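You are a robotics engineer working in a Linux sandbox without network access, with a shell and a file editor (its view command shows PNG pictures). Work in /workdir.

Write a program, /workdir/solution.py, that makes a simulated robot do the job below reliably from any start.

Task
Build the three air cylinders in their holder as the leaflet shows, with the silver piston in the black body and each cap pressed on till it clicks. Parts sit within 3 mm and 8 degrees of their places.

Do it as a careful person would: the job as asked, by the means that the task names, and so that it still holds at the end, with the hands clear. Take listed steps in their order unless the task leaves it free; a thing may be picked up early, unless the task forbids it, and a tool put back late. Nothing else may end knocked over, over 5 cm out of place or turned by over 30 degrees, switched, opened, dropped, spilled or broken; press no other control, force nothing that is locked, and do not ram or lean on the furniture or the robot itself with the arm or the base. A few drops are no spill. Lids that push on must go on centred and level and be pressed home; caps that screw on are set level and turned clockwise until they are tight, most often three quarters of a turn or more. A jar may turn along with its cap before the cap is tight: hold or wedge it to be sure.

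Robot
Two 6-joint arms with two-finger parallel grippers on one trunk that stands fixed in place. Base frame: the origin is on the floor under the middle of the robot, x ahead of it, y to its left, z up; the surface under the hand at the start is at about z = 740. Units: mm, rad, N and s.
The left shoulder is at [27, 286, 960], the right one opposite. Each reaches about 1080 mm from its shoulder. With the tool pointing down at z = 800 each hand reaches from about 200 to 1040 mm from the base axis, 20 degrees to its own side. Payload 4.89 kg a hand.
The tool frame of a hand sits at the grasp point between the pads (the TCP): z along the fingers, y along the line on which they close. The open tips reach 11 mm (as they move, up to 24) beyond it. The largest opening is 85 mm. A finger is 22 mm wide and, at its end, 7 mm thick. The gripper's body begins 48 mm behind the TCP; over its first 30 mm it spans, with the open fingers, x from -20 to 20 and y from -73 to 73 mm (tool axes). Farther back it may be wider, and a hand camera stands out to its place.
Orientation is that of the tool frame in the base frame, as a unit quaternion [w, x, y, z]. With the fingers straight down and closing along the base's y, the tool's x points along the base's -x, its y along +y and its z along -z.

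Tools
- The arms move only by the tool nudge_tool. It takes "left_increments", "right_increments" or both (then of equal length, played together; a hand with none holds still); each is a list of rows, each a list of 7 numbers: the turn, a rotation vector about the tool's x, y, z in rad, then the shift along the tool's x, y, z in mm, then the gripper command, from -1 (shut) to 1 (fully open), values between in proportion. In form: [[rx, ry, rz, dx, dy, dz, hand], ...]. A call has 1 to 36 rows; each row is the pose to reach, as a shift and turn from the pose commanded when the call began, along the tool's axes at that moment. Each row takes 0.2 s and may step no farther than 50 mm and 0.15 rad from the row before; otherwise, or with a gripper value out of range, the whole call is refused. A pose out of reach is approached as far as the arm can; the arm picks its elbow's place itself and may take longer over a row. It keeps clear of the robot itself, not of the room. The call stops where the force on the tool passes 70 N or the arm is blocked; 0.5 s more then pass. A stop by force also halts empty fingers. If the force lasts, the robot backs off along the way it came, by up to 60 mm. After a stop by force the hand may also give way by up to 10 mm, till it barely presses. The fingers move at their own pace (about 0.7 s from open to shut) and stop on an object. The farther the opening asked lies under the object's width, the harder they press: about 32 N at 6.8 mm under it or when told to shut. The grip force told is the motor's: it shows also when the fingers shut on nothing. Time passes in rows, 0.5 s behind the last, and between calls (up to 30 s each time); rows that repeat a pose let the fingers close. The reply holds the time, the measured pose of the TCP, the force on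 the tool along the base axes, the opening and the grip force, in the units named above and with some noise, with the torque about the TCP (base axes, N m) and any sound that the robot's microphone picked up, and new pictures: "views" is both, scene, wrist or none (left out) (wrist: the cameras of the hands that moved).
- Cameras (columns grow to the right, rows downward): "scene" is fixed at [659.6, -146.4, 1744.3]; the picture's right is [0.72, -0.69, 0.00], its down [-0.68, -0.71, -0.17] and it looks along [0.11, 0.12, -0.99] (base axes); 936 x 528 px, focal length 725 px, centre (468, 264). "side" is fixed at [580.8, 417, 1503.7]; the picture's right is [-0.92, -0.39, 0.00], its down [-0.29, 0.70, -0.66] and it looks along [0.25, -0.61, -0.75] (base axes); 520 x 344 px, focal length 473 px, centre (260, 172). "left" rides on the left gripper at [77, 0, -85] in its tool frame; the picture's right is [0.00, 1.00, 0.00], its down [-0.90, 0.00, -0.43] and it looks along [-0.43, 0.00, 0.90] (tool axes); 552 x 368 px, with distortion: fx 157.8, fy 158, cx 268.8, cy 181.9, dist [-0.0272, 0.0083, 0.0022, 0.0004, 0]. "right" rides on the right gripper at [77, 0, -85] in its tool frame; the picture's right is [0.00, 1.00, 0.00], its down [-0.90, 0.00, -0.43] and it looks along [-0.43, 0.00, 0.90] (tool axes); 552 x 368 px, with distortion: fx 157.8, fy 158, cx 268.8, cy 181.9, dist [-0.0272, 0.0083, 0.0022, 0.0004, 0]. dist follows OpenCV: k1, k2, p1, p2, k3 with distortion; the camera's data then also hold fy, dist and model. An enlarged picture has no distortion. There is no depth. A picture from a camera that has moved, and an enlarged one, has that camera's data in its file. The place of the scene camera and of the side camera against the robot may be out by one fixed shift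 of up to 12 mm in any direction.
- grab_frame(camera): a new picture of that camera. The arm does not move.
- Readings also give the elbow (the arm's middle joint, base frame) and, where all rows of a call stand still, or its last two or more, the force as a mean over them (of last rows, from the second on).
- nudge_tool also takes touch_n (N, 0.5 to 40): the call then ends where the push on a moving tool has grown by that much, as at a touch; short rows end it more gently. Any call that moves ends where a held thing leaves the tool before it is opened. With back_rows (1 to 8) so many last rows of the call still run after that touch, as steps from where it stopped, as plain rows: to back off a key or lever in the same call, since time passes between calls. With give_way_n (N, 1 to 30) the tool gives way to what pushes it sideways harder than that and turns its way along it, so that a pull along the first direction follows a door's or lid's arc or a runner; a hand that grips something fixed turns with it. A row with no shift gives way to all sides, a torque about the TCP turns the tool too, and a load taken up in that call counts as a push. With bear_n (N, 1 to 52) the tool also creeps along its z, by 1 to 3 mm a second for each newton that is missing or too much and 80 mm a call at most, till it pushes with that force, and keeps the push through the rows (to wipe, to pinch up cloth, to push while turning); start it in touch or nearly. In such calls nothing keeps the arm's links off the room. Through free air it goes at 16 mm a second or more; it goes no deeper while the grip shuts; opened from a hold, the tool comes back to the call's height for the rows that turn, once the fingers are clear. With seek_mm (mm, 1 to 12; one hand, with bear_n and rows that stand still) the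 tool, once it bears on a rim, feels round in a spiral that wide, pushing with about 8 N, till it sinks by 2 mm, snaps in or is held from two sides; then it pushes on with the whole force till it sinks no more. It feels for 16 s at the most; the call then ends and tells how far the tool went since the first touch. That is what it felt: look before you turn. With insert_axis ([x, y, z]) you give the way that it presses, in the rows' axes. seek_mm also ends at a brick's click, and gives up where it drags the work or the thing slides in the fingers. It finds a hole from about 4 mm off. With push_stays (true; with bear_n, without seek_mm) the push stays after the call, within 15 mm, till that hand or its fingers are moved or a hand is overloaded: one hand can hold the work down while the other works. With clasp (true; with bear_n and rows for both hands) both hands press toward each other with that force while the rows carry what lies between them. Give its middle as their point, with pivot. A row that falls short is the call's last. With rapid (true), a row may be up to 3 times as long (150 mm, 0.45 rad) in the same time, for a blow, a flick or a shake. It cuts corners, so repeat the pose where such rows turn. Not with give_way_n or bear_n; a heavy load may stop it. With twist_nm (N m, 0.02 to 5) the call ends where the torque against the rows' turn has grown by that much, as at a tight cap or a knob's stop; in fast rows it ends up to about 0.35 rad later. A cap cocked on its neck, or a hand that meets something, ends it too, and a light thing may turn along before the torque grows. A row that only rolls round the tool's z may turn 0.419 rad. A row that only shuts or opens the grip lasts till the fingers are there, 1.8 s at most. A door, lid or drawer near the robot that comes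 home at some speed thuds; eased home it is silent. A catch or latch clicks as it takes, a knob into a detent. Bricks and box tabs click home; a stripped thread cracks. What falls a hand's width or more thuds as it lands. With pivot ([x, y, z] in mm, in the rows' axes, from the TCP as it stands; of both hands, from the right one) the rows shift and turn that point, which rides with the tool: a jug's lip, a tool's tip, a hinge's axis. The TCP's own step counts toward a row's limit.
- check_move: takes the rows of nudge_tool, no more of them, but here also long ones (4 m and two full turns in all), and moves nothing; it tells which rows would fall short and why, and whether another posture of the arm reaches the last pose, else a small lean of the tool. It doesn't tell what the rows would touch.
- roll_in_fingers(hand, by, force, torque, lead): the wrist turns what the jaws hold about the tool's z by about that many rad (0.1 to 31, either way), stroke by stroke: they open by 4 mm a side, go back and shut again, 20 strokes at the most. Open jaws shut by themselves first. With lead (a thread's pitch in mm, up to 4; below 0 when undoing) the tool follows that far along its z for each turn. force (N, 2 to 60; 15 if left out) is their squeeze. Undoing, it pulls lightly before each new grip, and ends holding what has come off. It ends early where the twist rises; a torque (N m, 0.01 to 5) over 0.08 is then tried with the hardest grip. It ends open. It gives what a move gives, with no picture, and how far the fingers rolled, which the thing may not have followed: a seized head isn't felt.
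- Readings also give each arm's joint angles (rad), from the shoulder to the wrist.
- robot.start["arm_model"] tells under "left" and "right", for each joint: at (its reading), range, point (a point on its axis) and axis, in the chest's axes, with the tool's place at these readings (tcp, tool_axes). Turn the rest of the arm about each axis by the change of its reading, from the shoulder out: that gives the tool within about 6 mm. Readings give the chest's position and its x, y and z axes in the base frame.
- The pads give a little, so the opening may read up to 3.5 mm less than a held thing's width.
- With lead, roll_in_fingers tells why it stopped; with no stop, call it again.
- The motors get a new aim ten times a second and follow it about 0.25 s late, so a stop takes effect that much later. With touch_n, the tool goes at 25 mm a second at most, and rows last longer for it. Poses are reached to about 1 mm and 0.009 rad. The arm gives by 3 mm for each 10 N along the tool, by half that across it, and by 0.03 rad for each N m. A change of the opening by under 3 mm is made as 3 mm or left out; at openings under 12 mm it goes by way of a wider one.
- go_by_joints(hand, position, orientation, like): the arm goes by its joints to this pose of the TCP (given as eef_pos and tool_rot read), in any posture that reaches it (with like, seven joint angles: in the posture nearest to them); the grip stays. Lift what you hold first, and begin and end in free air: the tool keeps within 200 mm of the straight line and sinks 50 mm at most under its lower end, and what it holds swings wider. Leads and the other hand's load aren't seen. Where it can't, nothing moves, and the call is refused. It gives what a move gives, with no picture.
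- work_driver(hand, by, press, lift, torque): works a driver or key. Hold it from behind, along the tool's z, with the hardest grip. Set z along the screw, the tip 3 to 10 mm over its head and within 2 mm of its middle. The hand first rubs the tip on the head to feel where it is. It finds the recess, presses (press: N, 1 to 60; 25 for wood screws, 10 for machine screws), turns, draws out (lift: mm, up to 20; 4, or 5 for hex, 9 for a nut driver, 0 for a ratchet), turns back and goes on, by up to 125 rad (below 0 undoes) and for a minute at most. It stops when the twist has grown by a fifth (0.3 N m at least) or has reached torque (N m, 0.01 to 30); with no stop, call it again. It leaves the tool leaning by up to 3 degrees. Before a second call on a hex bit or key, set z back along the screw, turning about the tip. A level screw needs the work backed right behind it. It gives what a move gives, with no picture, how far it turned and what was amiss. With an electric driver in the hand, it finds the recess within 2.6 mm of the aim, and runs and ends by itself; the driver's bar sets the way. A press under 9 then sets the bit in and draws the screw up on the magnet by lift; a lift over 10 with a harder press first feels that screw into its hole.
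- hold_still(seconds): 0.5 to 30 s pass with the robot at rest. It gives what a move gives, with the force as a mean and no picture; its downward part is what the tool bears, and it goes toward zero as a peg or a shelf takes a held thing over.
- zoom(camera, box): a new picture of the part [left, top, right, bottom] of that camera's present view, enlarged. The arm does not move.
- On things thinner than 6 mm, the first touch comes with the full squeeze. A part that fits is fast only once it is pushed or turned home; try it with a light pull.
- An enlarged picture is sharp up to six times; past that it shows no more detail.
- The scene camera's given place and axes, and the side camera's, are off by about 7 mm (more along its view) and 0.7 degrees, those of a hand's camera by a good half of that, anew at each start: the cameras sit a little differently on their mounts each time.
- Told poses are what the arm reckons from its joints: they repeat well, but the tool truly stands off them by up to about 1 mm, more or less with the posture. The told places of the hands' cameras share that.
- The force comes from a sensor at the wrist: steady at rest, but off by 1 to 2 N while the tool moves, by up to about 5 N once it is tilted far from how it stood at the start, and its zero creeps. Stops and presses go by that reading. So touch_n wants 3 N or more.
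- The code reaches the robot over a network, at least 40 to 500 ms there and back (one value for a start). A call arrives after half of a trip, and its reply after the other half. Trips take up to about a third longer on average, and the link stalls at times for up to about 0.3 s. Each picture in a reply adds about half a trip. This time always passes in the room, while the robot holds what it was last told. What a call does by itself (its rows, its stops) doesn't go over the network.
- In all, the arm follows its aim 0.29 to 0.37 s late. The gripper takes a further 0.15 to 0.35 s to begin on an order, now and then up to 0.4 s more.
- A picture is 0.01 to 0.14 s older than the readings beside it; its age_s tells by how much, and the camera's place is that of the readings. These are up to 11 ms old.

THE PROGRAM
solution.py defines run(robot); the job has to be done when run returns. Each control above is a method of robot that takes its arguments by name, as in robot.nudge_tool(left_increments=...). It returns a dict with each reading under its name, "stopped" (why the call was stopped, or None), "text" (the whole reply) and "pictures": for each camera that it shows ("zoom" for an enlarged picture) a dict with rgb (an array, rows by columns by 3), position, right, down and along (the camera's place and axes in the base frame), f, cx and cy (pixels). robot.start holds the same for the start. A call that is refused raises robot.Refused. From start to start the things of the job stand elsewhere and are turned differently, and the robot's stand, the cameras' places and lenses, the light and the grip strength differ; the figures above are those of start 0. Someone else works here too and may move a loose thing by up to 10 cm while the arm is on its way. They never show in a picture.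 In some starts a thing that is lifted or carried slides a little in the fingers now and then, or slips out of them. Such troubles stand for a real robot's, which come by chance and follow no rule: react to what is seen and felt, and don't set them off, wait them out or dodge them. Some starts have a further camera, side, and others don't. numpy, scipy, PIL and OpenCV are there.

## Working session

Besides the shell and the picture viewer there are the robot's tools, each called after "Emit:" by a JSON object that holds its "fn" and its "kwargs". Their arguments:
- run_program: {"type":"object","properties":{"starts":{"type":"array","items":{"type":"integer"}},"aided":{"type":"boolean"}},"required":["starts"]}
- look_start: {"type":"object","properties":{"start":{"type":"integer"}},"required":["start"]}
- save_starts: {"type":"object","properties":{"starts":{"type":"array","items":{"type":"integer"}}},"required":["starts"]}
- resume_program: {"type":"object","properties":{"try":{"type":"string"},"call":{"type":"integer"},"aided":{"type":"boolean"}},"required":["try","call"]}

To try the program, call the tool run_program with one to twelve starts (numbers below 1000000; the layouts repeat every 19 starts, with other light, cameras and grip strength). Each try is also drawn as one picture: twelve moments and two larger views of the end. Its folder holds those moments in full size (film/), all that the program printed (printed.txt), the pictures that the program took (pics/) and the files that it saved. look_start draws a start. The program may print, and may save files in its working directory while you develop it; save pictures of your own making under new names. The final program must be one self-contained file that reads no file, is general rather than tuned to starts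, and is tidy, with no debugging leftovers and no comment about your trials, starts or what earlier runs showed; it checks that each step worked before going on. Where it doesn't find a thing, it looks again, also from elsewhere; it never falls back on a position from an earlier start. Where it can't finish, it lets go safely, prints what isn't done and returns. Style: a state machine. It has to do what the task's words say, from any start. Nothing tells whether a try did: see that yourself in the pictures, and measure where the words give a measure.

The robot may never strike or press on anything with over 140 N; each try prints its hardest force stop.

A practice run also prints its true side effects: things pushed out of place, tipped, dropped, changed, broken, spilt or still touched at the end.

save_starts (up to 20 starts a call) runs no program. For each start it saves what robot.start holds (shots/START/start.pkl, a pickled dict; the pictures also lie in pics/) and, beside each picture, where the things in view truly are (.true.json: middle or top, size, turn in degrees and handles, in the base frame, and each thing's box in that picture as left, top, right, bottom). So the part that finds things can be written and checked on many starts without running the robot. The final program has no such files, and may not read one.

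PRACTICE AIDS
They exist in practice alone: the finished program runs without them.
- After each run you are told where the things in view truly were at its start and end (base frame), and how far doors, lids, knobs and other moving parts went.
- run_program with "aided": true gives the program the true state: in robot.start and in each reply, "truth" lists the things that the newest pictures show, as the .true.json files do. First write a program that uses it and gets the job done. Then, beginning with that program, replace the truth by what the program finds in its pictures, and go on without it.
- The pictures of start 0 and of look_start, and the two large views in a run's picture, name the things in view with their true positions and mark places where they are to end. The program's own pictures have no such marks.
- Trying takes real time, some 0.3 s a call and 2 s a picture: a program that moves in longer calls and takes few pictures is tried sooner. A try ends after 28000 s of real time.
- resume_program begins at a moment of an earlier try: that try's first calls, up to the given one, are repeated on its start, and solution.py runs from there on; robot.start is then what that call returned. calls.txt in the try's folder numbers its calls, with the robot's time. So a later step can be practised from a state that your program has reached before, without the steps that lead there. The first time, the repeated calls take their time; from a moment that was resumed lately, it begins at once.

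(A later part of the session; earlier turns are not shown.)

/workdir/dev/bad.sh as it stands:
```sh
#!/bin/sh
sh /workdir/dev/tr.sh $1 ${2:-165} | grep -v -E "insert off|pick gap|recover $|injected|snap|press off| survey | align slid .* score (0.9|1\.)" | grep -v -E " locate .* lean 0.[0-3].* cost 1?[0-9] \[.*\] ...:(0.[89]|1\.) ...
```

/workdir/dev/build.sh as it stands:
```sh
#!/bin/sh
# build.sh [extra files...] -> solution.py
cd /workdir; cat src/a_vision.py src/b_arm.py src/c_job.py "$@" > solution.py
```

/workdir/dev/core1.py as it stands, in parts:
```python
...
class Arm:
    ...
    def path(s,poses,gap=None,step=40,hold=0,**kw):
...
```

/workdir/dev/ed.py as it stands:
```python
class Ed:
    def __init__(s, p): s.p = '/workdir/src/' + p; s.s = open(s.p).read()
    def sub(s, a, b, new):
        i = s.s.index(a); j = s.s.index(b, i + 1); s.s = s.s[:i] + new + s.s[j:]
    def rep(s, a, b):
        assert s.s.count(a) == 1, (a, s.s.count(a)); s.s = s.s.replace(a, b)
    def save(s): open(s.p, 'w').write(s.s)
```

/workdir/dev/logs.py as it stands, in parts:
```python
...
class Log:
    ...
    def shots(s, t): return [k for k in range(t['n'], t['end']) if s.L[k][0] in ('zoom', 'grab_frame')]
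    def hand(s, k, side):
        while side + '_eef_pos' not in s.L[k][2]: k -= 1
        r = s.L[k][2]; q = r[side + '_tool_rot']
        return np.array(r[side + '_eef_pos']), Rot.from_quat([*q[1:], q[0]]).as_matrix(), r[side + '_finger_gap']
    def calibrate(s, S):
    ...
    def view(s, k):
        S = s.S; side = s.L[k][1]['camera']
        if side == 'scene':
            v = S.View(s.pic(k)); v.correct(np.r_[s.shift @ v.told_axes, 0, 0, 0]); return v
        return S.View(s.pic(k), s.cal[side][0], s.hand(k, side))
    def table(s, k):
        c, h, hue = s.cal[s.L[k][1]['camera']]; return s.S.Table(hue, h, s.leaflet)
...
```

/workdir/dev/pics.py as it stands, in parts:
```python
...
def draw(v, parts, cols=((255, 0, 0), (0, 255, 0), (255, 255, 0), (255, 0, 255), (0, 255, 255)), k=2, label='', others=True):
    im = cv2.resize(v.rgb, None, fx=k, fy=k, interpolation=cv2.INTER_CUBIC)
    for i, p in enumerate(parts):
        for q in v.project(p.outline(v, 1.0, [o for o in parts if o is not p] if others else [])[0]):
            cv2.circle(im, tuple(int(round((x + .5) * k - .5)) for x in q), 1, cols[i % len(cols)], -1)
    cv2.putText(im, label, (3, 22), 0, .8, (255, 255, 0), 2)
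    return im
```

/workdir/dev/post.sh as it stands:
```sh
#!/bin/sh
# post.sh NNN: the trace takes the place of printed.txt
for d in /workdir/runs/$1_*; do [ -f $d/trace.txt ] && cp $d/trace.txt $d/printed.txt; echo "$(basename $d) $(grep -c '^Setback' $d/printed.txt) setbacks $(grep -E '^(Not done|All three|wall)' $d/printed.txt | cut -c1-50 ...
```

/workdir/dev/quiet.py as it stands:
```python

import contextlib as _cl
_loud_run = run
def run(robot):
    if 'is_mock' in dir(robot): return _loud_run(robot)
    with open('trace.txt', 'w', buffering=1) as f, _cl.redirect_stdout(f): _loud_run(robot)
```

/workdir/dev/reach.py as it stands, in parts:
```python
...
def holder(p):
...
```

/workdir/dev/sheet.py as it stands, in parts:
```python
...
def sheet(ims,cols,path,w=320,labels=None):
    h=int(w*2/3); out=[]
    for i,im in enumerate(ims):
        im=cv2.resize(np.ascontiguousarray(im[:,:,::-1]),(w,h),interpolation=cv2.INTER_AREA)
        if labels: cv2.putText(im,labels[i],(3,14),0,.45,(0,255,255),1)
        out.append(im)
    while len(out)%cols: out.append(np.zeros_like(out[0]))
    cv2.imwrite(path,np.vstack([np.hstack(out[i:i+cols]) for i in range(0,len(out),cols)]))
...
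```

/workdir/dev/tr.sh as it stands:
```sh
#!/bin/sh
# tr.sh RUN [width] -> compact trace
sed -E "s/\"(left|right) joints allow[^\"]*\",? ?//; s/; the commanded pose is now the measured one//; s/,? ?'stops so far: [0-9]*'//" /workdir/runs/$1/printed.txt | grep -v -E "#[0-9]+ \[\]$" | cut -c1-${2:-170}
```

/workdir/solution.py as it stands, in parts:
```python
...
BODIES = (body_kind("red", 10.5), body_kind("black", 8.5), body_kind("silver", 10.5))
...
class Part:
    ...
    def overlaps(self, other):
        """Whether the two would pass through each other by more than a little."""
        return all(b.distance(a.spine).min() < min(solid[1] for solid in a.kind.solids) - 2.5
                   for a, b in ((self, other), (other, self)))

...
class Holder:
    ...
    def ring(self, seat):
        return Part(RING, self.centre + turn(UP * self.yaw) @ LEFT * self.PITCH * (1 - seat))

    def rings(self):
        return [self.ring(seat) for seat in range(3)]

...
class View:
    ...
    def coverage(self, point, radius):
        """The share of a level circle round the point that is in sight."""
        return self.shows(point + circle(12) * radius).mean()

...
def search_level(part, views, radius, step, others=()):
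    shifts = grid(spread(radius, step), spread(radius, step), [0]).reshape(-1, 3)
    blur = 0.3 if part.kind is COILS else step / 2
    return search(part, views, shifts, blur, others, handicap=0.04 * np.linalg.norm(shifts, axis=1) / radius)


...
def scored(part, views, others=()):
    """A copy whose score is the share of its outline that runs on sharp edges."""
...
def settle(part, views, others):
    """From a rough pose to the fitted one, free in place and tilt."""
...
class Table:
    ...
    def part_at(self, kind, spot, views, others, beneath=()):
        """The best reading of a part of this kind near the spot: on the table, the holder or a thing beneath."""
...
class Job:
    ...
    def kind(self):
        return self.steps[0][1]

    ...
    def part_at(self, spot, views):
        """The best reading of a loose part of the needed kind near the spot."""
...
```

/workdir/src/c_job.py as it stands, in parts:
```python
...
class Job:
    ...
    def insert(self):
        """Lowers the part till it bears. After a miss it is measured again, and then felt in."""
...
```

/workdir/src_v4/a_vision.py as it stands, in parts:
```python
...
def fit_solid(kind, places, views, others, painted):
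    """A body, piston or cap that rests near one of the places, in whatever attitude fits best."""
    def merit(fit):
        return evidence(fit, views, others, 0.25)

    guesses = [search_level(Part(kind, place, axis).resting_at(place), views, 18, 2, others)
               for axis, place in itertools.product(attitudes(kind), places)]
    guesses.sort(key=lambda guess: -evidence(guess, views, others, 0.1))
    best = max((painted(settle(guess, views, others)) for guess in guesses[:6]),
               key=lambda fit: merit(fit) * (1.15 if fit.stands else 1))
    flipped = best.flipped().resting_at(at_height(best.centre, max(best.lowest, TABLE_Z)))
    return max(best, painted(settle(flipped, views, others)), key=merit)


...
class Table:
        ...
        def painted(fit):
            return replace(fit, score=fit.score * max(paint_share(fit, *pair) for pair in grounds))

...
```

```bash
cd /workdir; cat > dev/q13.py <<'EOF'
from logs import *
g=Log(sys.argv[1])
np.set_printoptions(suppress=True,precision=2)
for k in range(int(sys.argv[2]),int(sys.argv[3])):
    n,kw,r=g.L[k]
    side='right' if 'right_increments' in kw else 'left'
    if n=='nudge_tool':
        p,R,gap=g.hand(k,side)
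        print(k,len(kw[side+'_increments']),{a:b for a,b in kw.items() if 'incr' not in a},r['time'],p,R[:,2],gap,r[side+'_contact_force'],r['stopped'],[ (t['centre'],t.get('tilt')) for t in r.get('truth') or [] if sys.argv[4] in t['name']])
    else: print(k,n,[ (t['centre'],t.get('tilt')) for t in r.get('truth') or [] if sys.argv[4] in t['name']])
EOF
cd dev; python3 q13.py 020_start84 33 42 cap | cut -c1-260
```

```text
33 19 {} 686.7 [ 658.6 -151.3  812.2] [ 0.51 -0.51 -0.7 ] 52.8 [1.7, 0.3, 1.6] None [([1008.0, 96.0, 747.0], 0), ([840.0, -91.0, 779.0], 0), ([670.0, -162.0, 760.0], 90)]
34 zoom [([1008.0, 96.0, 747.0], 0), ([840.0, -91.0, 779.0], 0), ([670.0, -162.0, 760.0], 90)]
35 10 {'touch_n': 4} 689.9 [ 658.9 -151.   774.7] [ 0.51 -0.51 -0.7 ] 52.8 [1.4, 0.1, 1.4] None [([1008.0, 96.0, 747.0], 0), ([840.0, -91.0, 779.0], 0), ([670.0, -162.0, 760.0], 90)]
36 1 {} 692.0 [ 658.9 -151.   774.6] [ 0.51 -0.51 -0.7 ] 39.3 [1.3, 0.0, 1.4] None [([1008.0, 96.0, 747.0], 0), ([840.0, -91.0, 779.0], 0), ([670.0, -162.0, 760.0], 90)]
37 21 {} 697.1 [ 656.  -166.8  835. ] [ 0.56  0.32 -0.76] 39.3 [2.1, 0.1, 1.1] None [([1008.0, 96.0, 747.0], 0), ([840.0, -91.0, 779.0], 0), ([668.0, -160.0, 817.0], 4)]
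38 4 {} 698.4 [ 656.7 -167.9  781.9] [ 0.65  0.28 -0.71] 32.3 [1.8, 0.3, 1.5] stopped in row 3 (right hand): the held thing left the tool; the commanded pose is now the measured one [([1008.0, 96.0, 747.0], 0), ([840.0, -91.0, 779.0], 0), ([628.0, -192.0, 747.
39 1 {} 699.9 [ 656.6 -167.9  781.9] [ 0.65  0.28 -0.71] 52.5 [1.9, 0.3, 1.6] None [([1008.0, 96.0, 747.0], 0), ([840.0, -91.0, 779.0], 0), ([628.0, -192.0, 747.0], 0)]
40 6 {} 701.9 [ 656.4 -167.9  844. ] [ 0.65  0.28 -0.71] 52.5 [2.2, 0.2, 1.3] None [([1008.0, 96.0, 747.0], 0), ([840.0, -91.0, 779.0], 0), ([628.0, -192.0, 747.0], 0)]
41 2 {} 703.1 [ 656.4 -167.9  844.1] [ 0.65  0.28 -0.71] 52.5 [2.1, 0.6, 1.1] None [([1008.0, 96.0, 747.0], 0), ([840.0, -91.0, 779.0], 0), ([628.0, -192.0, 747.0], 0)]
```

```bash
cd /workdir; sh dev/build.sh; cat dev/t4.py dev/t3.py; sh dev/tr.sh 019_start82 150 | grep -n -A10 "INJECT drop of silver piston" | head -24
```

```text
from logs import *
import solution as S, pickle, time
from multiprocessing import Pool
K={k.name:k for _,k in S.STEPS}
def setup(c):
    vs=[S.View(dict(p,rgb=cv2.imdecode(b,1)),corr,hand) for b,p,corr,hand in c['pics']]
    h=S.Holder(c['cal'][1].x,c['cal'][1].y,c['cal'][1].yaw); lf=S.Leaflet(c['leaflet'].x,c['leaflet'].y,c['leaflet'].yaw)
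    return vs,S.Table(c['cal'][2],h,lf),[*h.rings(),*(S.Part(K[n],f) for n,f in c['seated'])]
def one(c):
    cv2.setNumThreads(1)
    vs,T,others=setup(c); t0=time.time(); rng=np.random.default_rng(c['n'])
    spot=np.array(c['truth']['centre'])+np.r_[rng.uniform(-8,8,2),0]
    p=T.part_at(K[c['kind']],spot,vs,others); tr=c['truth']; tilt=np.degrees(p.tilt); tt=tr['tilt']
    if c['kind']=='spring': tilt,tt=min(tilt,180-tilt),min(tt,180-tt)
    err=np.linalg.norm(p.centre-tr['centre']); bad=err>2.5 or abs(tilt-tt)>6
    im=np.hstack([cv2.resize(draw(v,[p],k=2,label='%s %d'%(c['run'][-2:],c['n']))[128:608,312:792],(260,260),interpolation=cv2.INTER_AREA) for v in vs])
    return bad,tt,'%s %s #%d %-13s true %3d got %3.0f err %.1f score %.2f  %.1fs'%('BAD' if bad else '   ',c['run'][-2:],c['n'],c['kind'],tt,tilt,err,p.score,time.time()-t0),im,p.score,c['kind']
if __name__=='__main__':
    C=[c for n in sys.argv[1].split(',') for c in pickle.load(open('/workdir/out/%s.pkl'%n,'rb'))]
    if len(sys.argv)>2: C=[c for c in C if eval(sys.argv[2])]
    with Pool(2) as P: R=P.map(one,C)
    for r in R:
        if r[0] or r[1]>3: print(r[2])
    for k in K: print(k,sorted(round(r[4],2) for r in R if r[5]==k and r[1]<=3)[:5])
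    sheet([r[3] for r in R if r[0] or r[1]>3][:36],'fits',3,520)
"""every LOCATE in the logs that had a true part of that kind in the middle of its views"""
from logs import *
import solution as S, pickle, time
K={k.name:k for _,k in S.STEPS}
def word(k): return {'cap':'cap','spring':'spring'}.get(k) or k.replace(' body',' cylinder body')
def cases(runs):
    out=[]
    for run in runs:
        g=Log(run).calibrate(S); seen=[]
        for t in g.T:
            if t['state']!='locate' or len(g.shots(t))<2: continue
            ks=g.shots(t)[:2]; vs=[g.view(k) for k in ks]
            rays=[v.axes@S.unit([(276-v.middle[0])/v.focal,(184-v.middle[1])/v.focal,1]) for v in vs]
            spot=np.mean([v.position+r*(752-v.position[2])/r[2] for v,r in zip(vs,rays)],0)
            tr=[x for k in ks for x in g.truth(k)]
            near=[x for x in tr if word(t['kind']) in x['name'] and np.linalg.norm(np.array(x['centre'])[:2]-spot[:2])<18 and not (abs(x['centre'][0]-840)<3 and x['tilt']<3)]
            seated=[S.Part(K[n],S.at_height(x['centre'],x['foot_top_z'][0])) for x in {str(x):x for x in tr}.values() for n in K if word(n) in x['name'] and abs(x['centre'][0]-840)<3 and x['tilt']<3 and g.holder.outside(np.array(x['centre']))<0]
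            key=near and (t['kind'],tuple(np.round(np.array(near[0]['centre'])/6)))
            if not near or seen.count(key)>=2: continue
            seen.append(key)
            for v in vs: v.tensors={}
            out.append(dict(run=run,n=t['n'],kind=t['kind'],spot=spot,truth=near[0],pics=[(cv2.imencode('.png',v.rgb)[1],{a:b for a,b in g.pic(k).items() if a!='rgb'},g.cal[g.L[k][1]['camera']][0],v.hand) for k,v in zip(ks,vs)],cal=g.cal[g.L[ks[0]][1]['camera']],leaflet=g.leaflet,seated=[(p.kind.name,p.foot) for p in seated]))
    return out
if __name__=='__main__':
    runs=sys.argv[2:]; c=cases(runs); pickle.dump(c,open('/workdir/out/%s.pkl'%sys.argv[1],'wb')); print(len(c),sum(x['truth']['tilt']>3 for x in c))
49:      INJECT drop of silver piston row 4 near [856. -68. 857.] lean -0.0
50-Setback in align: injected
51-  410 #223 silver piston1 recover 
52-  414 #231 silver piston1 survey cca:0.96 cca:0.94 cca:0.86 ssp:1.03 ssp:0.97 bpi:0.79 ssp:0.89 bpi:0.44 spi:0.41 | strays [888. -87.]
53-  435 #248 silver piston1 locate right lean 0.00 yaw -0.01 cost 8 [888. -87. 750.] uth:0.00 -> CHOOSE
54-      truth [([885.0, -86.0, 752.0], 113, -95.0)]
55-  446 #252 silver piston1 locate right lean 0.20 yaw 0.38 cost 12 [940. -70. 760.] spi:0.50 -> CHOOSE
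56-      truth [([885.0, -86.0, 752.0], 113, -95.0)]
57-  453 #256 silver piston1 search cca:0.96 cca:0.94 cca:0.86 ssp:1.03 ssp:0.97 bpi:0.79 ssp:0.89 bpi:0.44 spi:0.41 | strays [888. -87.]
58-  461 #258 silver piston1 search cca:0.96 cca:0.94 cca:0.86 ssp:1.03 ssp:0.97 bpi:0.79 ssp:0.89 bpi:0.44 spi:0.41 | strays [888. -87.]
59-  464 #260 silver piston1 search cca:0.96 cca:0.94 cca:0.86 ssp:0.97 ssp:0.95 bpi:0.79 ssp:0.89 spi/110:0.67 bpi:0.44 spi:0.41 | strays [888. -87.]
```

```bash
cd /workdir; cat > dev/q14.py <<'EOF'
from logs import *
import solution as S, time, math
np.set_printoptions(suppress=True,precision=2)
g=Log('019_start82').calibrate(S); ims=[]
others=[*g.holder.rings(),*(S.Part(S.BODIES[i],g.holder.ring(i).foot) for i in range(3))]
for n in (248,336):
    t=[t for t in g.T if t['n']==n][0]; ks=g.shots(t); vs=[g.view(k) for k in ks]; T=g.table(ks[0])
    p=T.part_at(S.SILVER_PISTON,np.array([888,-87,750.]),vs,others); print(p.centre,np.degrees(p.tilt),p.axis,p.score,S.scored(p,vs,others).score)
    for i in range(3):
        p=S.settle(p,vs,others); print('  again',p.centre,np.degrees(p.tilt),p.axis,p.score)
    best=[]
    for az in np.arange(0,6.28,.1):
        tl=np.radians(113); ax=np.array([np.cos(az)*np.sin(tl),np.sin(az)*np.sin(tl),np.cos(tl)])
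        q=S.Part(S.SILVER_PISTON,np.array([885,-86,752.])-ax*20,ax); best.append(S.search_level(q,vs,2,.5,others))
    q=max(best,key=lambda q:q.score); q=S.settle(q,vs,others); print('  true',q.centre,np.degrees(q.tilt),q.axis,q.score,q.lowest)
    ims+=[draw(v,[q])[200:560,300:800] for v in vs]
sheet(ims,'a',2,500)
EOF
cd dev; python3 q14.py
```

```text
[885.68 -86.92 751.53] 102.58790159077984 [ 0.76 -0.61 -0.22] 0.5493996202686668 0.5493996202686668
  again [884.6  -85.09 751.31] 111.37054517357728 [ 0.79 -0.49 -0.36] 0.6693734216126532
  again [884.58 -85.21 751.57] 111.04388514994709 [ 0.8  -0.48 -0.36] 0.6586695477358383
  again [884.59 -85.29 751.71] 110.80492748842285 [ 0.8  -0.48 -0.36] 0.6617510628979467
  true [884.8  -85.35 751.48] 114.2454421802559 [ 0.79 -0.46 -0.41] 0.7791997771934542 739.1266425373
[880.   -84.22 761.3 ] 110.97241548507377 [ 0.8  -0.48 -0.36] 0.47731809598249064 0.47731809598249064
  again [884.28 -85.41 752.47] 113.71742262378754 [ 0.79 -0.47 -0.4 ] 0.7302535556857286
  again [884.45 -85.3  751.83] 114.56916311735615 [ 0.79 -0.46 -0.42] 0.7475583024702248
  again [884.46 -85.28 751.8 ] 114.61914944016628 [ 0.78 -0.46 -0.42] 0.7471702316526848
  true [884.7  -86.27 752.97] 107.89003517918545 [ 0.79 -0.53 -0.31] 0.6223389872227075 742.521102117289
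```

```bash
cd /workdir; cat > /tmp/e.py <<'EOF'
import sys; sys.path.insert(0,'dev')
from ed import Ed
e=Ed('a_vision.py')
e.rep("""    return max(best, painted(settle(flipped, views, others)), key=merit)
""","""    return max(best, *(painted(settle(start, views, others)) for start in (best, flipped)), key=merit)
""")
e.save()
EOF
python3 /tmp/e.py; sh dev/build.sh; cd dev; python3 q14.py | grep -v -E "again|true"; timeout 560 python3 t4.py c7,c8,c9 "c['kind']!='spring'" | cut -c1-110 | tail -60
```

```text
[884.6  -85.09 751.31] 111.37054517357728 [ 0.79 -0.49 -0.36] 0.6693734216126532 0.6693734216126532
[884.28 -85.41 752.47] 113.71742262378754 [ 0.79 -0.47 -0.4 ] 0.7302535556857286 0.7302535556857286
    30 #229 black piston  true  99 got  99 err 1.0 score 0.78  3.9s
    30 #257 black piston  true  99 got  98 err 1.0 score 0.77  3.9s
    30 #768 cap           true 180 got 179 err 1.5 score 0.90  5.7s
    30 #780 cap           true  90 got  90 err 0.4 score 0.83  5.6s
    31 #207 black piston  true  99 got 100 err 1.7 score 0.77  3.5s
    31 #270 silver piston true  69 got  69 err 1.5 score 0.70  6.9s
    31 #396 black piston  true  99 got  99 err 1.1 score 0.73  4.1s
    31 #408 black piston  true  99 got 100 err 1.7 score 0.78  3.9s
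    31 #783 cap           true  11 got  12 err 1.0 score 0.95  11.3s
    33 #180 black piston  true  99 got  99 err 1.4 score 0.76  3.5s
    33 #445 cap           true 180 got 179 err 1.3 score 0.89  11.1s
    33 #457 cap           true  90 got  90 err 1.5 score 0.83  5.8s
    33 #621 cap           true  90 got  87 err 2.2 score 0.61  5.4s
    34 #69 red body      true  33 got  32 err 0.2 score 0.89  8.1s
    34 #198 silver piston true  95 got  96 err 0.7 score 0.73  3.4s
    34 #211 silver piston true  95 got  96 err 1.4 score 0.68  3.5s
    34 #269 black piston  true  99 got  99 err 0.5 score 0.74  4.0s
    34 #296 black piston  true  99 got  99 err 1.1 score 0.76  3.9s
    34 #319 black piston  true  99 got  99 err 1.0 score 0.76  4.0s
    34 #519 cap           true 180 got 179 err 0.9 score 0.90  5.7s
    34 #531 cap           true  90 got  91 err 0.3 score 0.84  5.5s
    35 #142 silver body   true 180 got 180 err 1.0 score 0.87  4.9s
    35 #155 silver body   true  90 got  91 err 0.6 score 0.88  5.1s
    35 #160 silver body   true  90 got  91 err 0.7 score 0.90  4.8s
    35 #189 silver body   true  90 got  91 err 0.8 score 0.85  4.8s
    35 #439 silver piston true  95 got  95 err 1.1 score 0.76  2.9s
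    30 #88 black body    true 180 got 180 err 0.9 score 0.93  4.6s
    30 #102 black body    true  90 got  91 err 1.2 score 0.87  4.5s
    30 #209 black piston  true  99 got  99 err 0.7 score 0.77  3.7s
    30 #221 black piston  true  99 got  99 err 0.9 score 0.83  4.0s
    30 #444 cap           true 180 got 179 err 0.7 score 0.86  6.1s
    30 #474 cap           true 180 got 179 err 1.0 score 0.89  6.0s
    31 #170 black piston  true  99 got  97 err 1.6 score 0.71  3.6s
    31 #182 black piston  true  99 got  99 err 0.5 score 0.77  3.6s
    31 #248 silver piston true  95 got  96 err 1.4 score 0.73  3.6s
    34 #154 silver piston true  95 got  96 err 0.8 score 0.72  3.0s
    34 #168 silver piston true  95 got  97 err 1.0 score 0.71  3.2s
    34 #197 silver piston true  95 got  96 err 1.1 score 0.72  5.9s
    34 #222 silver piston true  95 got  97 err 0.8 score 0.77  3.4s
    34 #248 silver piston true  95 got  96 err 1.0 score 0.70  3.5s
    34 #260 silver piston true  95 got  95 err 0.8 score 0.77  3.6s
    34 #503 cap           true 180 got 179 err 0.7 score 0.91  5.5s
    34 #515 cap           true  90 got  90 err 0.4 score 0.82  6.1s
    50 #144 black body    true 180 got 180 err 0.4 score 0.91  4.7s
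    50 #158 black body    true  90 got  91 err 0.8 score 0.80  4.7s
    50 #220 silver body   true 165 got 165 err 0.4 score 0.95  9.6s
    50 #319 silver body   true 165 got 165 err 0.3 score 0.94  9.6s
    53 #162 silver piston true  95 got  97 err 0.5 score 0.72  3.5s
    53 #174 silver piston true  95 got  96 err 1.0 score 0.62  3.6s
    53 #186 silver piston true  95 got  96 err 1.3 score 0.72  3.4s
    53 #248 black piston  true  99 got  98 err 0.5 score 0.71  3.5s
    55 #247 silver piston true  95 got  95 err 0.9 score 0.77  3.2s
    55 #305 black piston  true  99 got  99 err 0.6 score 0.67  4.0s
red body [0.94, 0.94, 0.94, 0.94, 0.95]
black body [0.83, 0.86, 0.87, 0.88, 0.88]
silver body [0.83, 0.85, 0.86, 0.86, 0.86]
black piston [0.92, 0.93, 0.93, 0.94, 0.94]
silver piston [0.77, 0.79, 0.8, 0.81, 0.84]
spring []
cap [0.91, 0.93, 0.93, 0.94, 0.94]
```

```bash
cd /workdir; rm -rf src_v5; cp -r src src_v5; sh dev/build.sh dev/wrap.py dev/inject.py dev/quiet.py
```

```text
(no output)
```

Emit:
{"fn": "run_program", "kwargs": {"starts": [90,91,92,93,94,95], "aided": true}}

```text
start 90: the program ran to its end; ended at 877 s after 429 calls; force stops 0; side effects: none; picture: runs/021_start90/film.png
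truly, at the start (base frame, mm): red cylinder body middle [1006.0, 82.0, 752.0], turned 117.0 degrees; black piston middle [747.0, -73.0, 760.0], turned -1.0 degrees; return spring middle [919.0, -38.0, 748.0], turned -2.0 degrees; black cylinder body middle [774.0, 74.0, 752.0], turned 123.0 degrees; silver piston middle [777.0, -13.0, 760.0], turned 115.0 degrees; return spring middle [981.0, -439.0, 748.0], turned 71.0 degrees; silver cylinder body middle [893.0, -309.0, 752.0], turned -104.0 degrees; black piston middle [661.0, -351.0, 760.0], turned -83.0 degrees; return spring middle [920.0, -255.0, 748.0], turned 22.0 degrees; blue cylinder cap middle [895.0, -144.0, 747.0], turned -89.0 degrees; blue cylinder cap middle [710.0, -193.0, 747.0], turned 93.0 degrees; blue cylinder cap middle [694.0, -42.0, 747.0], turned 0.0 degrees; folded teal t-shirt middle [796.0, 449.0, 792.0], turned -90.0 degrees; folded teal t-shirt middle [803.0, 449.0, 771.0], turned -89.0 degrees; folded teal t-shirt middle [791.0, 454.0, 750.0], turned -91.0 degrees
truly, at the end (base frame, mm): red cylinder body middle [839.0, -40.0, 762.0], turned 136.0 degrees; black piston middle [840.0, -181.0, 774.0], turned -11.0 degrees; return spring middle [840.0, -182.0, 768.0], turned -15.0 degrees; black cylinder body middle [840.0, -111.0, 762.0], turned -169.0 degrees; silver piston middle [840.0, -111.0, 774.0], turned 158.0 degrees; return spring middle [840.0, -111.0, 768.0], turned 59.0 degrees; silver cylinder body middle [840.0, -181.0, 762.0], turned -111.0 degrees; black piston middle [839.0, -40.0, 774.0], turned -65.0 degrees; return spring middle [839.0, -40.0, 768.0], turned 36.0 degrees; blue cylinder cap middle [840.0, -181.0, 779.0], turned -75.0 degrees; blue cylinder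 cap middle [840.0, -111.0, 779.0], turned 97.0 degrees; blue cylinder cap middle [839.0, -40.0, 779.0], turned -4.0 degrees

start 91: the program ran to its end; ended at 1081 s after 526 calls; force stops 0; side effects: none; picture: runs/021_start91/film.png
truly, at the start (base frame, mm): red cylinder body middle [734.0, 84.0, 752.0], turned 22.0 degrees; black piston middle [697.0, -114.0, 760.0], turned 27.0 degrees; return spring middle [658.0, 113.0, 748.0], turned -36.0 degrees; black cylinder body middle [777.0, -96.0, 752.0], turned 123.0 degrees; silver piston middle [976.0, 260.0, 760.0], turned -37.0 degrees; return spring middle [890.0, -90.0, 748.0], turned -113.0 degrees; silver cylinder body middle [901.0, -10.0, 752.0], turned 129.0 degrees; black piston middle [859.0, -272.0, 760.0], turned 81.0 degrees; return spring middle [891.0, -189.0, 748.0], turned -111.0 degrees; blue cylinder cap middle [763.0, -172.0, 747.0], turned -174.0 degrees; blue cylinder cap middle [781.0, -277.0, 747.0], turned -58.0 degrees; blue cylinder cap middle [645.0, 56.0, 747.0], turned 134.0 degrees; folded teal t-shirt middle [796.0, 499.0, 792.0], turned -90.0 degrees; folded teal t-shirt middle [804.0, 499.0, 771.0], turned -89.0 degrees; folded teal t-shirt middle [792.0, 504.0, 750.0], turned -91.0 degrees
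truly, at the end (base frame, mm): red cylinder body middle [840.0, 10.0, 762.0], turned -107.0 degrees; black piston middle [840.0, 11.0, 774.0], turned 30.0 degrees; return spring middle [840.0, 11.0, 768.0], turned -38.0 degrees; black cylinder body middle [839.0, -60.0, 762.0], turned 169.0 degrees; silver piston middle [839.0, -61.0, 774.0], turned -79.0 degrees; return spring middle [839.0, -61.0, 768.0], turned -77.0 degrees; silver cylinder body middle [839.0, -130.0, 762.0], turned 137.0 degrees; black piston middle [839.0, -131.0, 774.0], turned 92.0 degrees; return spring middle [839.0, -131.0, 768.0], turned -51.0 degrees; blue cylinder cap middle [839.0, -130.0, 779.0], turned -156.0 degrees; blue cylinder cap middle [840.0, 10.0, 779.0], turned -38.0 degrees; blue cylinder cap middle [839.0, -60.0, 779.0], turned 122.0 degrees

start 92: the program ran to its end; ended at 621 s after 294 calls; force stops 0; side effects: none; picture: runs/021_start92/film.png
truly, at the start (base frame, mm): red cylinder body middle [770.0, -85.0, 752.0], turned 143.0 degrees; black piston middle [907.0, -58.0, 760.0], turned -154.0 degrees; return spring middle [694.0, -80.0, 748.0], turned 87.0 degrees; black cylinder body middle [835.0, 150.0, 752.0], turned 69.0 degrees; silver piston middle [898.0, 21.0, 760.0], turned 117.0 degrees; return spring middle [804.0, -191.0, 748.0], turned -146.0 degrees; silver cylinder body middle [766.0, -11.0, 752.0], turned -136.0 degrees; black piston middle [893.0, -164.0, 760.0], turned -29.0 degrees; return spring middle [623.0, -38.0, 748.0], turned 132.0 degrees; blue cylinder cap middle [714.0, 73.0, 747.0], turned 139.0 degrees; blue cylinder cap middle [678.0, -245.0, 747.0], turned 173.0 degrees; blue cylinder cap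 middle [750.0, -227.0, 747.0], turned -25.0 degrees; folded teal t-shirt middle [796.0, 499.0, 792.0], turned -90.0 degrees; folded teal t-shirt middle [804.0, 499.0, 771.0], turned -89.0 degrees; folded teal t-shirt middle [792.0, 504.0, 750.0], turned -91.0 degrees
truly, at the end (base frame, mm): red cylinder body middle [840.0, 9.0, 762.0], turned 175.0 degrees; black piston middle [840.0, 9.0, 774.0], turned -149.0 degrees; return spring middle [840.0, 9.0, 768.0], turned 92.0 degrees; black cylinder body middle [840.0, -61.0, 762.0], turned 55.0 degrees; silver piston middle [840.0, -62.0, 774.0], turned 163.0 degrees; return spring middle [839.0, -130.0, 768.0], turned -153.0 degrees; silver cylinder body middle [839.0, -131.0, 762.0], turned -145.0 degrees; black piston middle [839.0, -131.0, 774.0], turned -32.0 degrees; return spring middle [841.0, -62.0, 768.0], turned 129.0 degrees; blue cylinder cap middle [840.0, -61.0, 779.0], turned 126.0 degrees; blue cylinder cap middle [839.0, -131.0, 779.0], turned 179.0 degrees; blue cylinder cap middle [840.0, 9.0, 779.0], turned -14.0 degrees

start 93: the program ran to its end; ended at 1140 s after 545 calls; force stops 0; side effects: none; picture: runs/021_start93/film.png
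truly, at the start (base frame, mm): red cylinder body middle [859.0, 108.0, 752.0], turned -165.0 degrees; black piston middle [683.0, -111.0, 760.0], turned 82.0 degrees; return spring middle [1024.0, 174.0, 748.0], turned 173.0 degrees; black cylinder body middle [753.0, -6.0, 752.0], turned -153.0 degrees; silver piston middle [1010.0, 118.0, 760.0], turned 138.0 degrees; return spring middle [685.0, -396.0, 748.0], turned -105.0 degrees; silver cylinder body middle [767.0, -158.0, 752.0], turned 56.0 degrees; black piston middle [848.0, -470.0, 760.0], turned 152.0 degrees; return spring middle [814.0, -387.0, 748.0], turned 125.0 degrees; blue cylinder cap middle [687.0, -167.0, 747.0], turned 175.0 degrees; blue cylinder cap middle [903.0, -273.0, 747.0], turned -103.0 degrees; blue cylinder cap middle [754.0, 124.0, 747.0], turned 5.0 degrees; folded teal t-shirt middle [796.0, 449.0, 792.0], turned -90.0 degrees
truly, at the end (base frame, mm): red cylinder body middle [839.0, -40.0, 762.0], turned -180.0 degrees; black piston middle [839.0, -180.0, 774.0], turned -92.0 degrees; return spring middle [840.0, -110.0, 768.0], turned 94.0 degrees; black cylinder body middle [839.0, -110.0, 762.0], turned -162.0 degrees; silver piston middle [839.0, -110.0, 774.0], turned -81.0 degrees; return spring middle [838.0, -40.0, 768.0], turned -83.0 degrees; silver cylinder body middle [840.0, -180.0, 762.0], turned 58.0 degrees; black piston middle [839.0, -40.0, 774.0], turned -179.0 degrees; return spring middle [839.0, -179.0, 768.0], turned 91.0 degrees; blue cylinder cap middle [839.0, -110.0, 779.0], turned 174.0 degrees; blue cylinder cap middle [839.0, -40.0, 779.0], turned -86.0 degrees; blue cylinder cap middle [840.0, -180.0, 779.0], turned 160.0 degrees

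start 94: the program ran to its end; ended at 1193 s after 595 calls; force stops 0; side effects: none; picture: runs/021_start94/film.png
truly, at the start (base frame, mm): red cylinder body middle [813.0, 202.0, 752.0], turned -53.0 degrees; black piston middle [735.0, -191.0, 760.0], turned -46.0 degrees; return spring middle [829.0, 118.0, 748.0], turned 99.0 degrees; black cylinder body middle [959.0, 242.0, 752.0], turned 20.0 degrees; silver piston middle [748.0, 227.0, 760.0], turned -178.0 degrees; return spring middle [876.0, -390.0, 748.0], turned -173.0 degrees; silver cylinder body middle [851.0, -259.0, 752.0], turned -178.0 degrees; black piston middle [666.0, -332.0, 760.0], turned 154.0 degrees; return spring middle [685.0, -66.0, 748.0], turned -21.0 degrees; blue cylinder cap middle [678.0, 156.0, 747.0], turned -160.0 degrees; blue cylinder cap middle [915.0, -333.0, 747.0], turned 21.0 degrees; blue cylinder cap middle [770.0, -51.0, 747.0], turned -123.0 degrees; folded teal t-shirt middle [796.0, 499.0, 792.0], turned -90.0 degrees; folded teal t-shirt middle [804.0, 499.0, 771.0], turned -89.0 degrees; folded teal t-shirt middle [792.0, 504.0, 750.0], turned -91.0 degrees; leaflet middle [1010.0, -58.0, 873.0], turned -96.0 degrees
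truly, at the end (base frame, mm): red cylinder body middle [840.0, 10.0, 762.0], turned -64.0 degrees; black piston middle [839.0, 10.0, 774.0], turned -36.0 degrees; return spring middle [840.0, -130.0, 768.0], turned 100.0 degrees; black cylinder body middle [840.0, -60.0, 762.0], turned 6.0 degrees; silver piston middle [840.0, -59.0, 774.0], turned 142.0 degrees; return spring middle [840.0, -59.0, 768.0], turned -11.0 degrees; silver cylinder body middle [839.0, -130.0, 762.0], turned 165.0 degrees; black piston middle [839.0, -130.0, 774.0], turned 165.0 degrees; return spring middle [840.0, 10.0, 768.0], turned 64.0 degrees; blue cylinder cap middle [840.0, -60.0, 779.0], turned -167.0 degrees; blue cylinder cap middle [839.0, -130.0, 779.0], turned -139.0 degrees; blue cylinder cap middle [840.0, 10.0, 779.0], turned -122.0 degrees

start 95: the program ran to its end; ended at 1206 s after 666 calls; force stops 0; side effects: none; picture: runs/021_start95/film.png
truly, at the start (base frame, mm): red cylinder body middle [851.0, 107.0, 752.0], turned -11.0 degrees; black piston middle [968.0, 110.0, 760.0], turned -115.0 degrees; return spring middle [671.0, -85.0, 748.0], turned 172.0 degrees; black cylinder body middle [862.0, 34.0, 752.0], turned 92.0 degrees; silver piston middle [647.0, -187.0, 760.0], turned 137.0 degrees; return spring middle [871.0, -445.0, 748.0], turned 61.0 degrees; silver cylinder body middle [913.0, -159.0, 752.0], turned 136.0 degrees; black piston middle [670.0, -145.0, 760.0], turned 53.0 degrees; return spring middle [728.0, -143.0, 748.0], turned 128.0 degrees; blue cylinder cap middle [932.0, -40.0, 747.0], turned 69.0 degrees; blue cylinder cap middle [726.0, -288.0, 747.0], turned 116.0 degrees; blue cylinder cap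 middle [780.0, -115.0, 747.0], turned 106.0 degrees; folded teal t-shirt middle [796.0, 399.0, 792.0], turned -90.0 degrees; folded teal t-shirt middle [804.0, 399.0, 771.0], turned -89.0 degrees; folded teal t-shirt middle [792.0, 404.0, 750.0], turned -91.0 degrees
truly, at the end (base frame, mm): red cylinder body middle [839.0, -90.0, 762.0], turned -22.0 degrees; black piston middle [839.0, -230.0, 774.0], turned -136.0 degrees; return spring middle [832.0, -219.0, 783.0], turned 107.0 degrees; black cylinder body middle [840.0, -160.0, 762.0], turned -134.0 degrees; silver piston middle [840.0, -160.0, 774.0], turned 135.0 degrees; return spring middle [839.0, -91.0, 768.0], turned 100.0 degrees; silver cylinder body middle [839.0, -230.0, 762.0], turned 133.0 degrees; black piston middle [839.0, -90.0, 774.0], turned 58.0 degrees; return spring middle [840.0, -160.0, 768.0], turned -163.0 degrees; blue cylinder cap middle [839.0, -90.0, 779.0], turned 68.0 degrees; blue cylinder cap middle [787.0, -175.0, 750.0], turned 132.0 degrees; blue cylinder cap middle [840.0, -160.0, 779.0], turned 174.0 degrees; folded teal t-shirt middle [796.0, 399.0, 792.0], turned -90.0 degrees
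```

```bash
cd /workdir; sh dev/post.sh 021; sh dev/bad.sh 021_start95 150 | tail -60
```

```text
021_start90 6 setbacks All three cylinders are built, and each cap clicke wall 1704 cpu 296 
021_start91 6 setbacks All three cylinders are built, and each cap clicke wall 2100 cpu 328 
021_start92 2 setbacks All three cylinders are built, and each cap clicke wall 1175 cpu 146 
021_start93 8 setbacks All three cylinders are built, and each cap clicke wall 2380 cpu 358 
021_start94 9 setbacks All three cylinders are built, and each cap clicke wall 2205 cpu 333 
021_start95 10 setbacks Not done: spring of the right cylinder. Not done: cap of the right cylinder. wall 2487 cpu 371 
    6 #1 red body0 find_holder 
   43 #4 red body0 calibrate [([-1.9, 1.1, 4.7], [839.7, -159.7]), ([3, -1.8, 8.8], [840.1, -160.2])]
      INJECT drop of black body row 7 near [847. -88. 844.] lean 0.1
  179 #92 black body1 locate right lean 0.60 yaw -0.60 cost 58 [902. -12. 752.] bbo/179:0.96 -> PICK
      truth [([902, -12, 752], 180, -177)]
  206 #100 black body1 set_down [700. -10. 760.] bbo/90:0.70 yaw -0.63 lean -0.98
  216 #104 black body1 locate left lean 0.60 yaw -0.63 cost 15 [700. -11. 760.] bbo/90:0.90 -> PICK
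      truth [([700, -11, 760], 90, -126)]
  241 #113 black body1 set_down [670.  50. 752.] bbo:0.70 yaw -1.35 lean -0.97
      INJECT drop of black piston row 2 near [ 671. -145.  857.] lean 0.0
  430 #219 silver piston1 align slid [0.15 0.08 0.08] tilt 0.0 score 0.88 goal [-0.2  -0.2   0.11]
  453 #227 black piston2 locate left lean 0.45 yaw -0.33 cost 27 [968. 110. 760.] bpi:0.94 -> PICK
      INJECT drop of spring row 2 near [ 728. -142.  838.] lean 0.0
      INJECT drop of spring row 6 near [ 768. -128.  838.] lean 0.0
  603 #325 spring1 locate right lean 0.00 yaw -0.65 cost 35 [ 729. -142.  748.] ssp:0.99 -> PICK
      truth [([767, -127, 748], 0, 167), ([839, -90, 768], 0, 100), ([728, -143, 748], 0, 131)]
      INJECT drop of spring row 6 near [ 825. -210.  838.] lean -0.0
  676 #374 spring2 locate right lean 0.00 yaw -0.42 cost 12 [ 743. -162.  750.] uth:0.00 -> CHOOSE
      truth [([832, -219, 783], 6, 107), ([839, -90, 768], 0, 100), ([840, -160, 768], 0, -164)]
  682 #378 spring2 search cca:0.99 cca:0.94 | strays 
Setback in choose: no spring is within sight and reach
  815 #443 spring2 locate right lean 0.00 yaw -0.29 cost 23 [ 743. -162.  750.] uth:0.00 -> CHOOSE
      truth [([832, -219, 783], 6, 107), ([839, -90, 768], 0, 100), ([840, -160, 768], 0, -164)]
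  824 #447 spring2 search cca:0.99 cca:0.95 cca:0.94 | strays 
Setback in choose: no spring is within sight and reach
  920 #507 spring2 locate right lean 0.00 yaw -0.42 cost 14 [ 743. -162.  750.] uth:0.00 -> CHOOSE
      truth [([832, -219, 783], 6, 107), ([839, -90, 768], 0, 100), ([840, -160, 768], 0, -164)]
  927 #511 spring2 search cca:0.98 cca:0.95 cca:0.94 | strays 
Setback in choose: no spring is within sight and reach
  998 #555 spring2 skip 
      INJECT drop of cap row 7 near [ 789. -178.  836.] lean 0.0
      INJECT drop of cap row 3 near [ 778. -165.  836.] lean -0.0
 1136 #635 cap1 locate right lean 0.30 yaw -1.18 cost 12 [ 780. -146.  756.] cca/46:0.94 -> PICK
      truth [([839, -90, 779], 0, 68), ([786, -175, 750], 11, 133), ([779, -147, 757], 46, 80)]
 1167 #643 cap1 set_down [ 670. -130.  748.] cca:0.70 yaw 0.44 lean -0.51
 1206 #665  finish 
Not done: spring of the right cylinder.
Not done: cap of the right cylinder.
wall 2487 cpu 371
```

```bash
cd /workdir; cat > dev/q15.py <<'EOF'
from logs import *
import solution as S, time, math
np.set_printoptions(suppress=True,precision=2)
g=Log('021_start95').calibrate(S); ims=[]
stacks=[[S.BODIES[0],S.BLACK_PISTON,S.SPRING],[S.BODIES[1],S.SILVER_PISTON,S.SPRING],[S.BODIES[2],S.BLACK_PISTON]]
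seated=[S.Part(k,g.holder.ring(i).foot+S.UP*(k.home_z-750)) for i in range(3) for k in stacks[i]]
others=[*g.holder.rings(),*seated]
for t in g.T:
    if t['state']!='search' or not 377<t['n']<442: continue
    k=g.shots(t)[0]; v=g.view(k); T=g.table(k)
    for b in seated:
        if b.kind in S.BODIES and v.coverage(b.centre,30)>0.9:
            t0=time.time(); p=T.part_at(S.SPRING,b.centre,[v],others,[b])
            print(t['n'],b.kind.name,p.centre,round(np.degrees(p.tilt)),round(p.score,2),any(p.overlaps(o) for o in seated),round(time.time()-t0,1))
            if b.kind is S.BODIES[2]: ims.append(draw(v,[p]))
sheet(ims,'a',2,700)
EOF
sh dev/build.sh; cd dev; python3 q15.py
```

```text
378 black body [ 858.15 -173.15  765.8 ] 90 0.48 True 0.9
378 silver body [ 831.09 -250.29  782.41] 90 0.67 False 0.7
380 red body [839.93 -89.21 766.45] 0 0.68 True 0.7
380 black body [ 840.97 -160.15  766.47] 0 0.99 True 0.8
380 silver body [ 845.63 -229.33  758.01] 0 0.98 True 0.7
```

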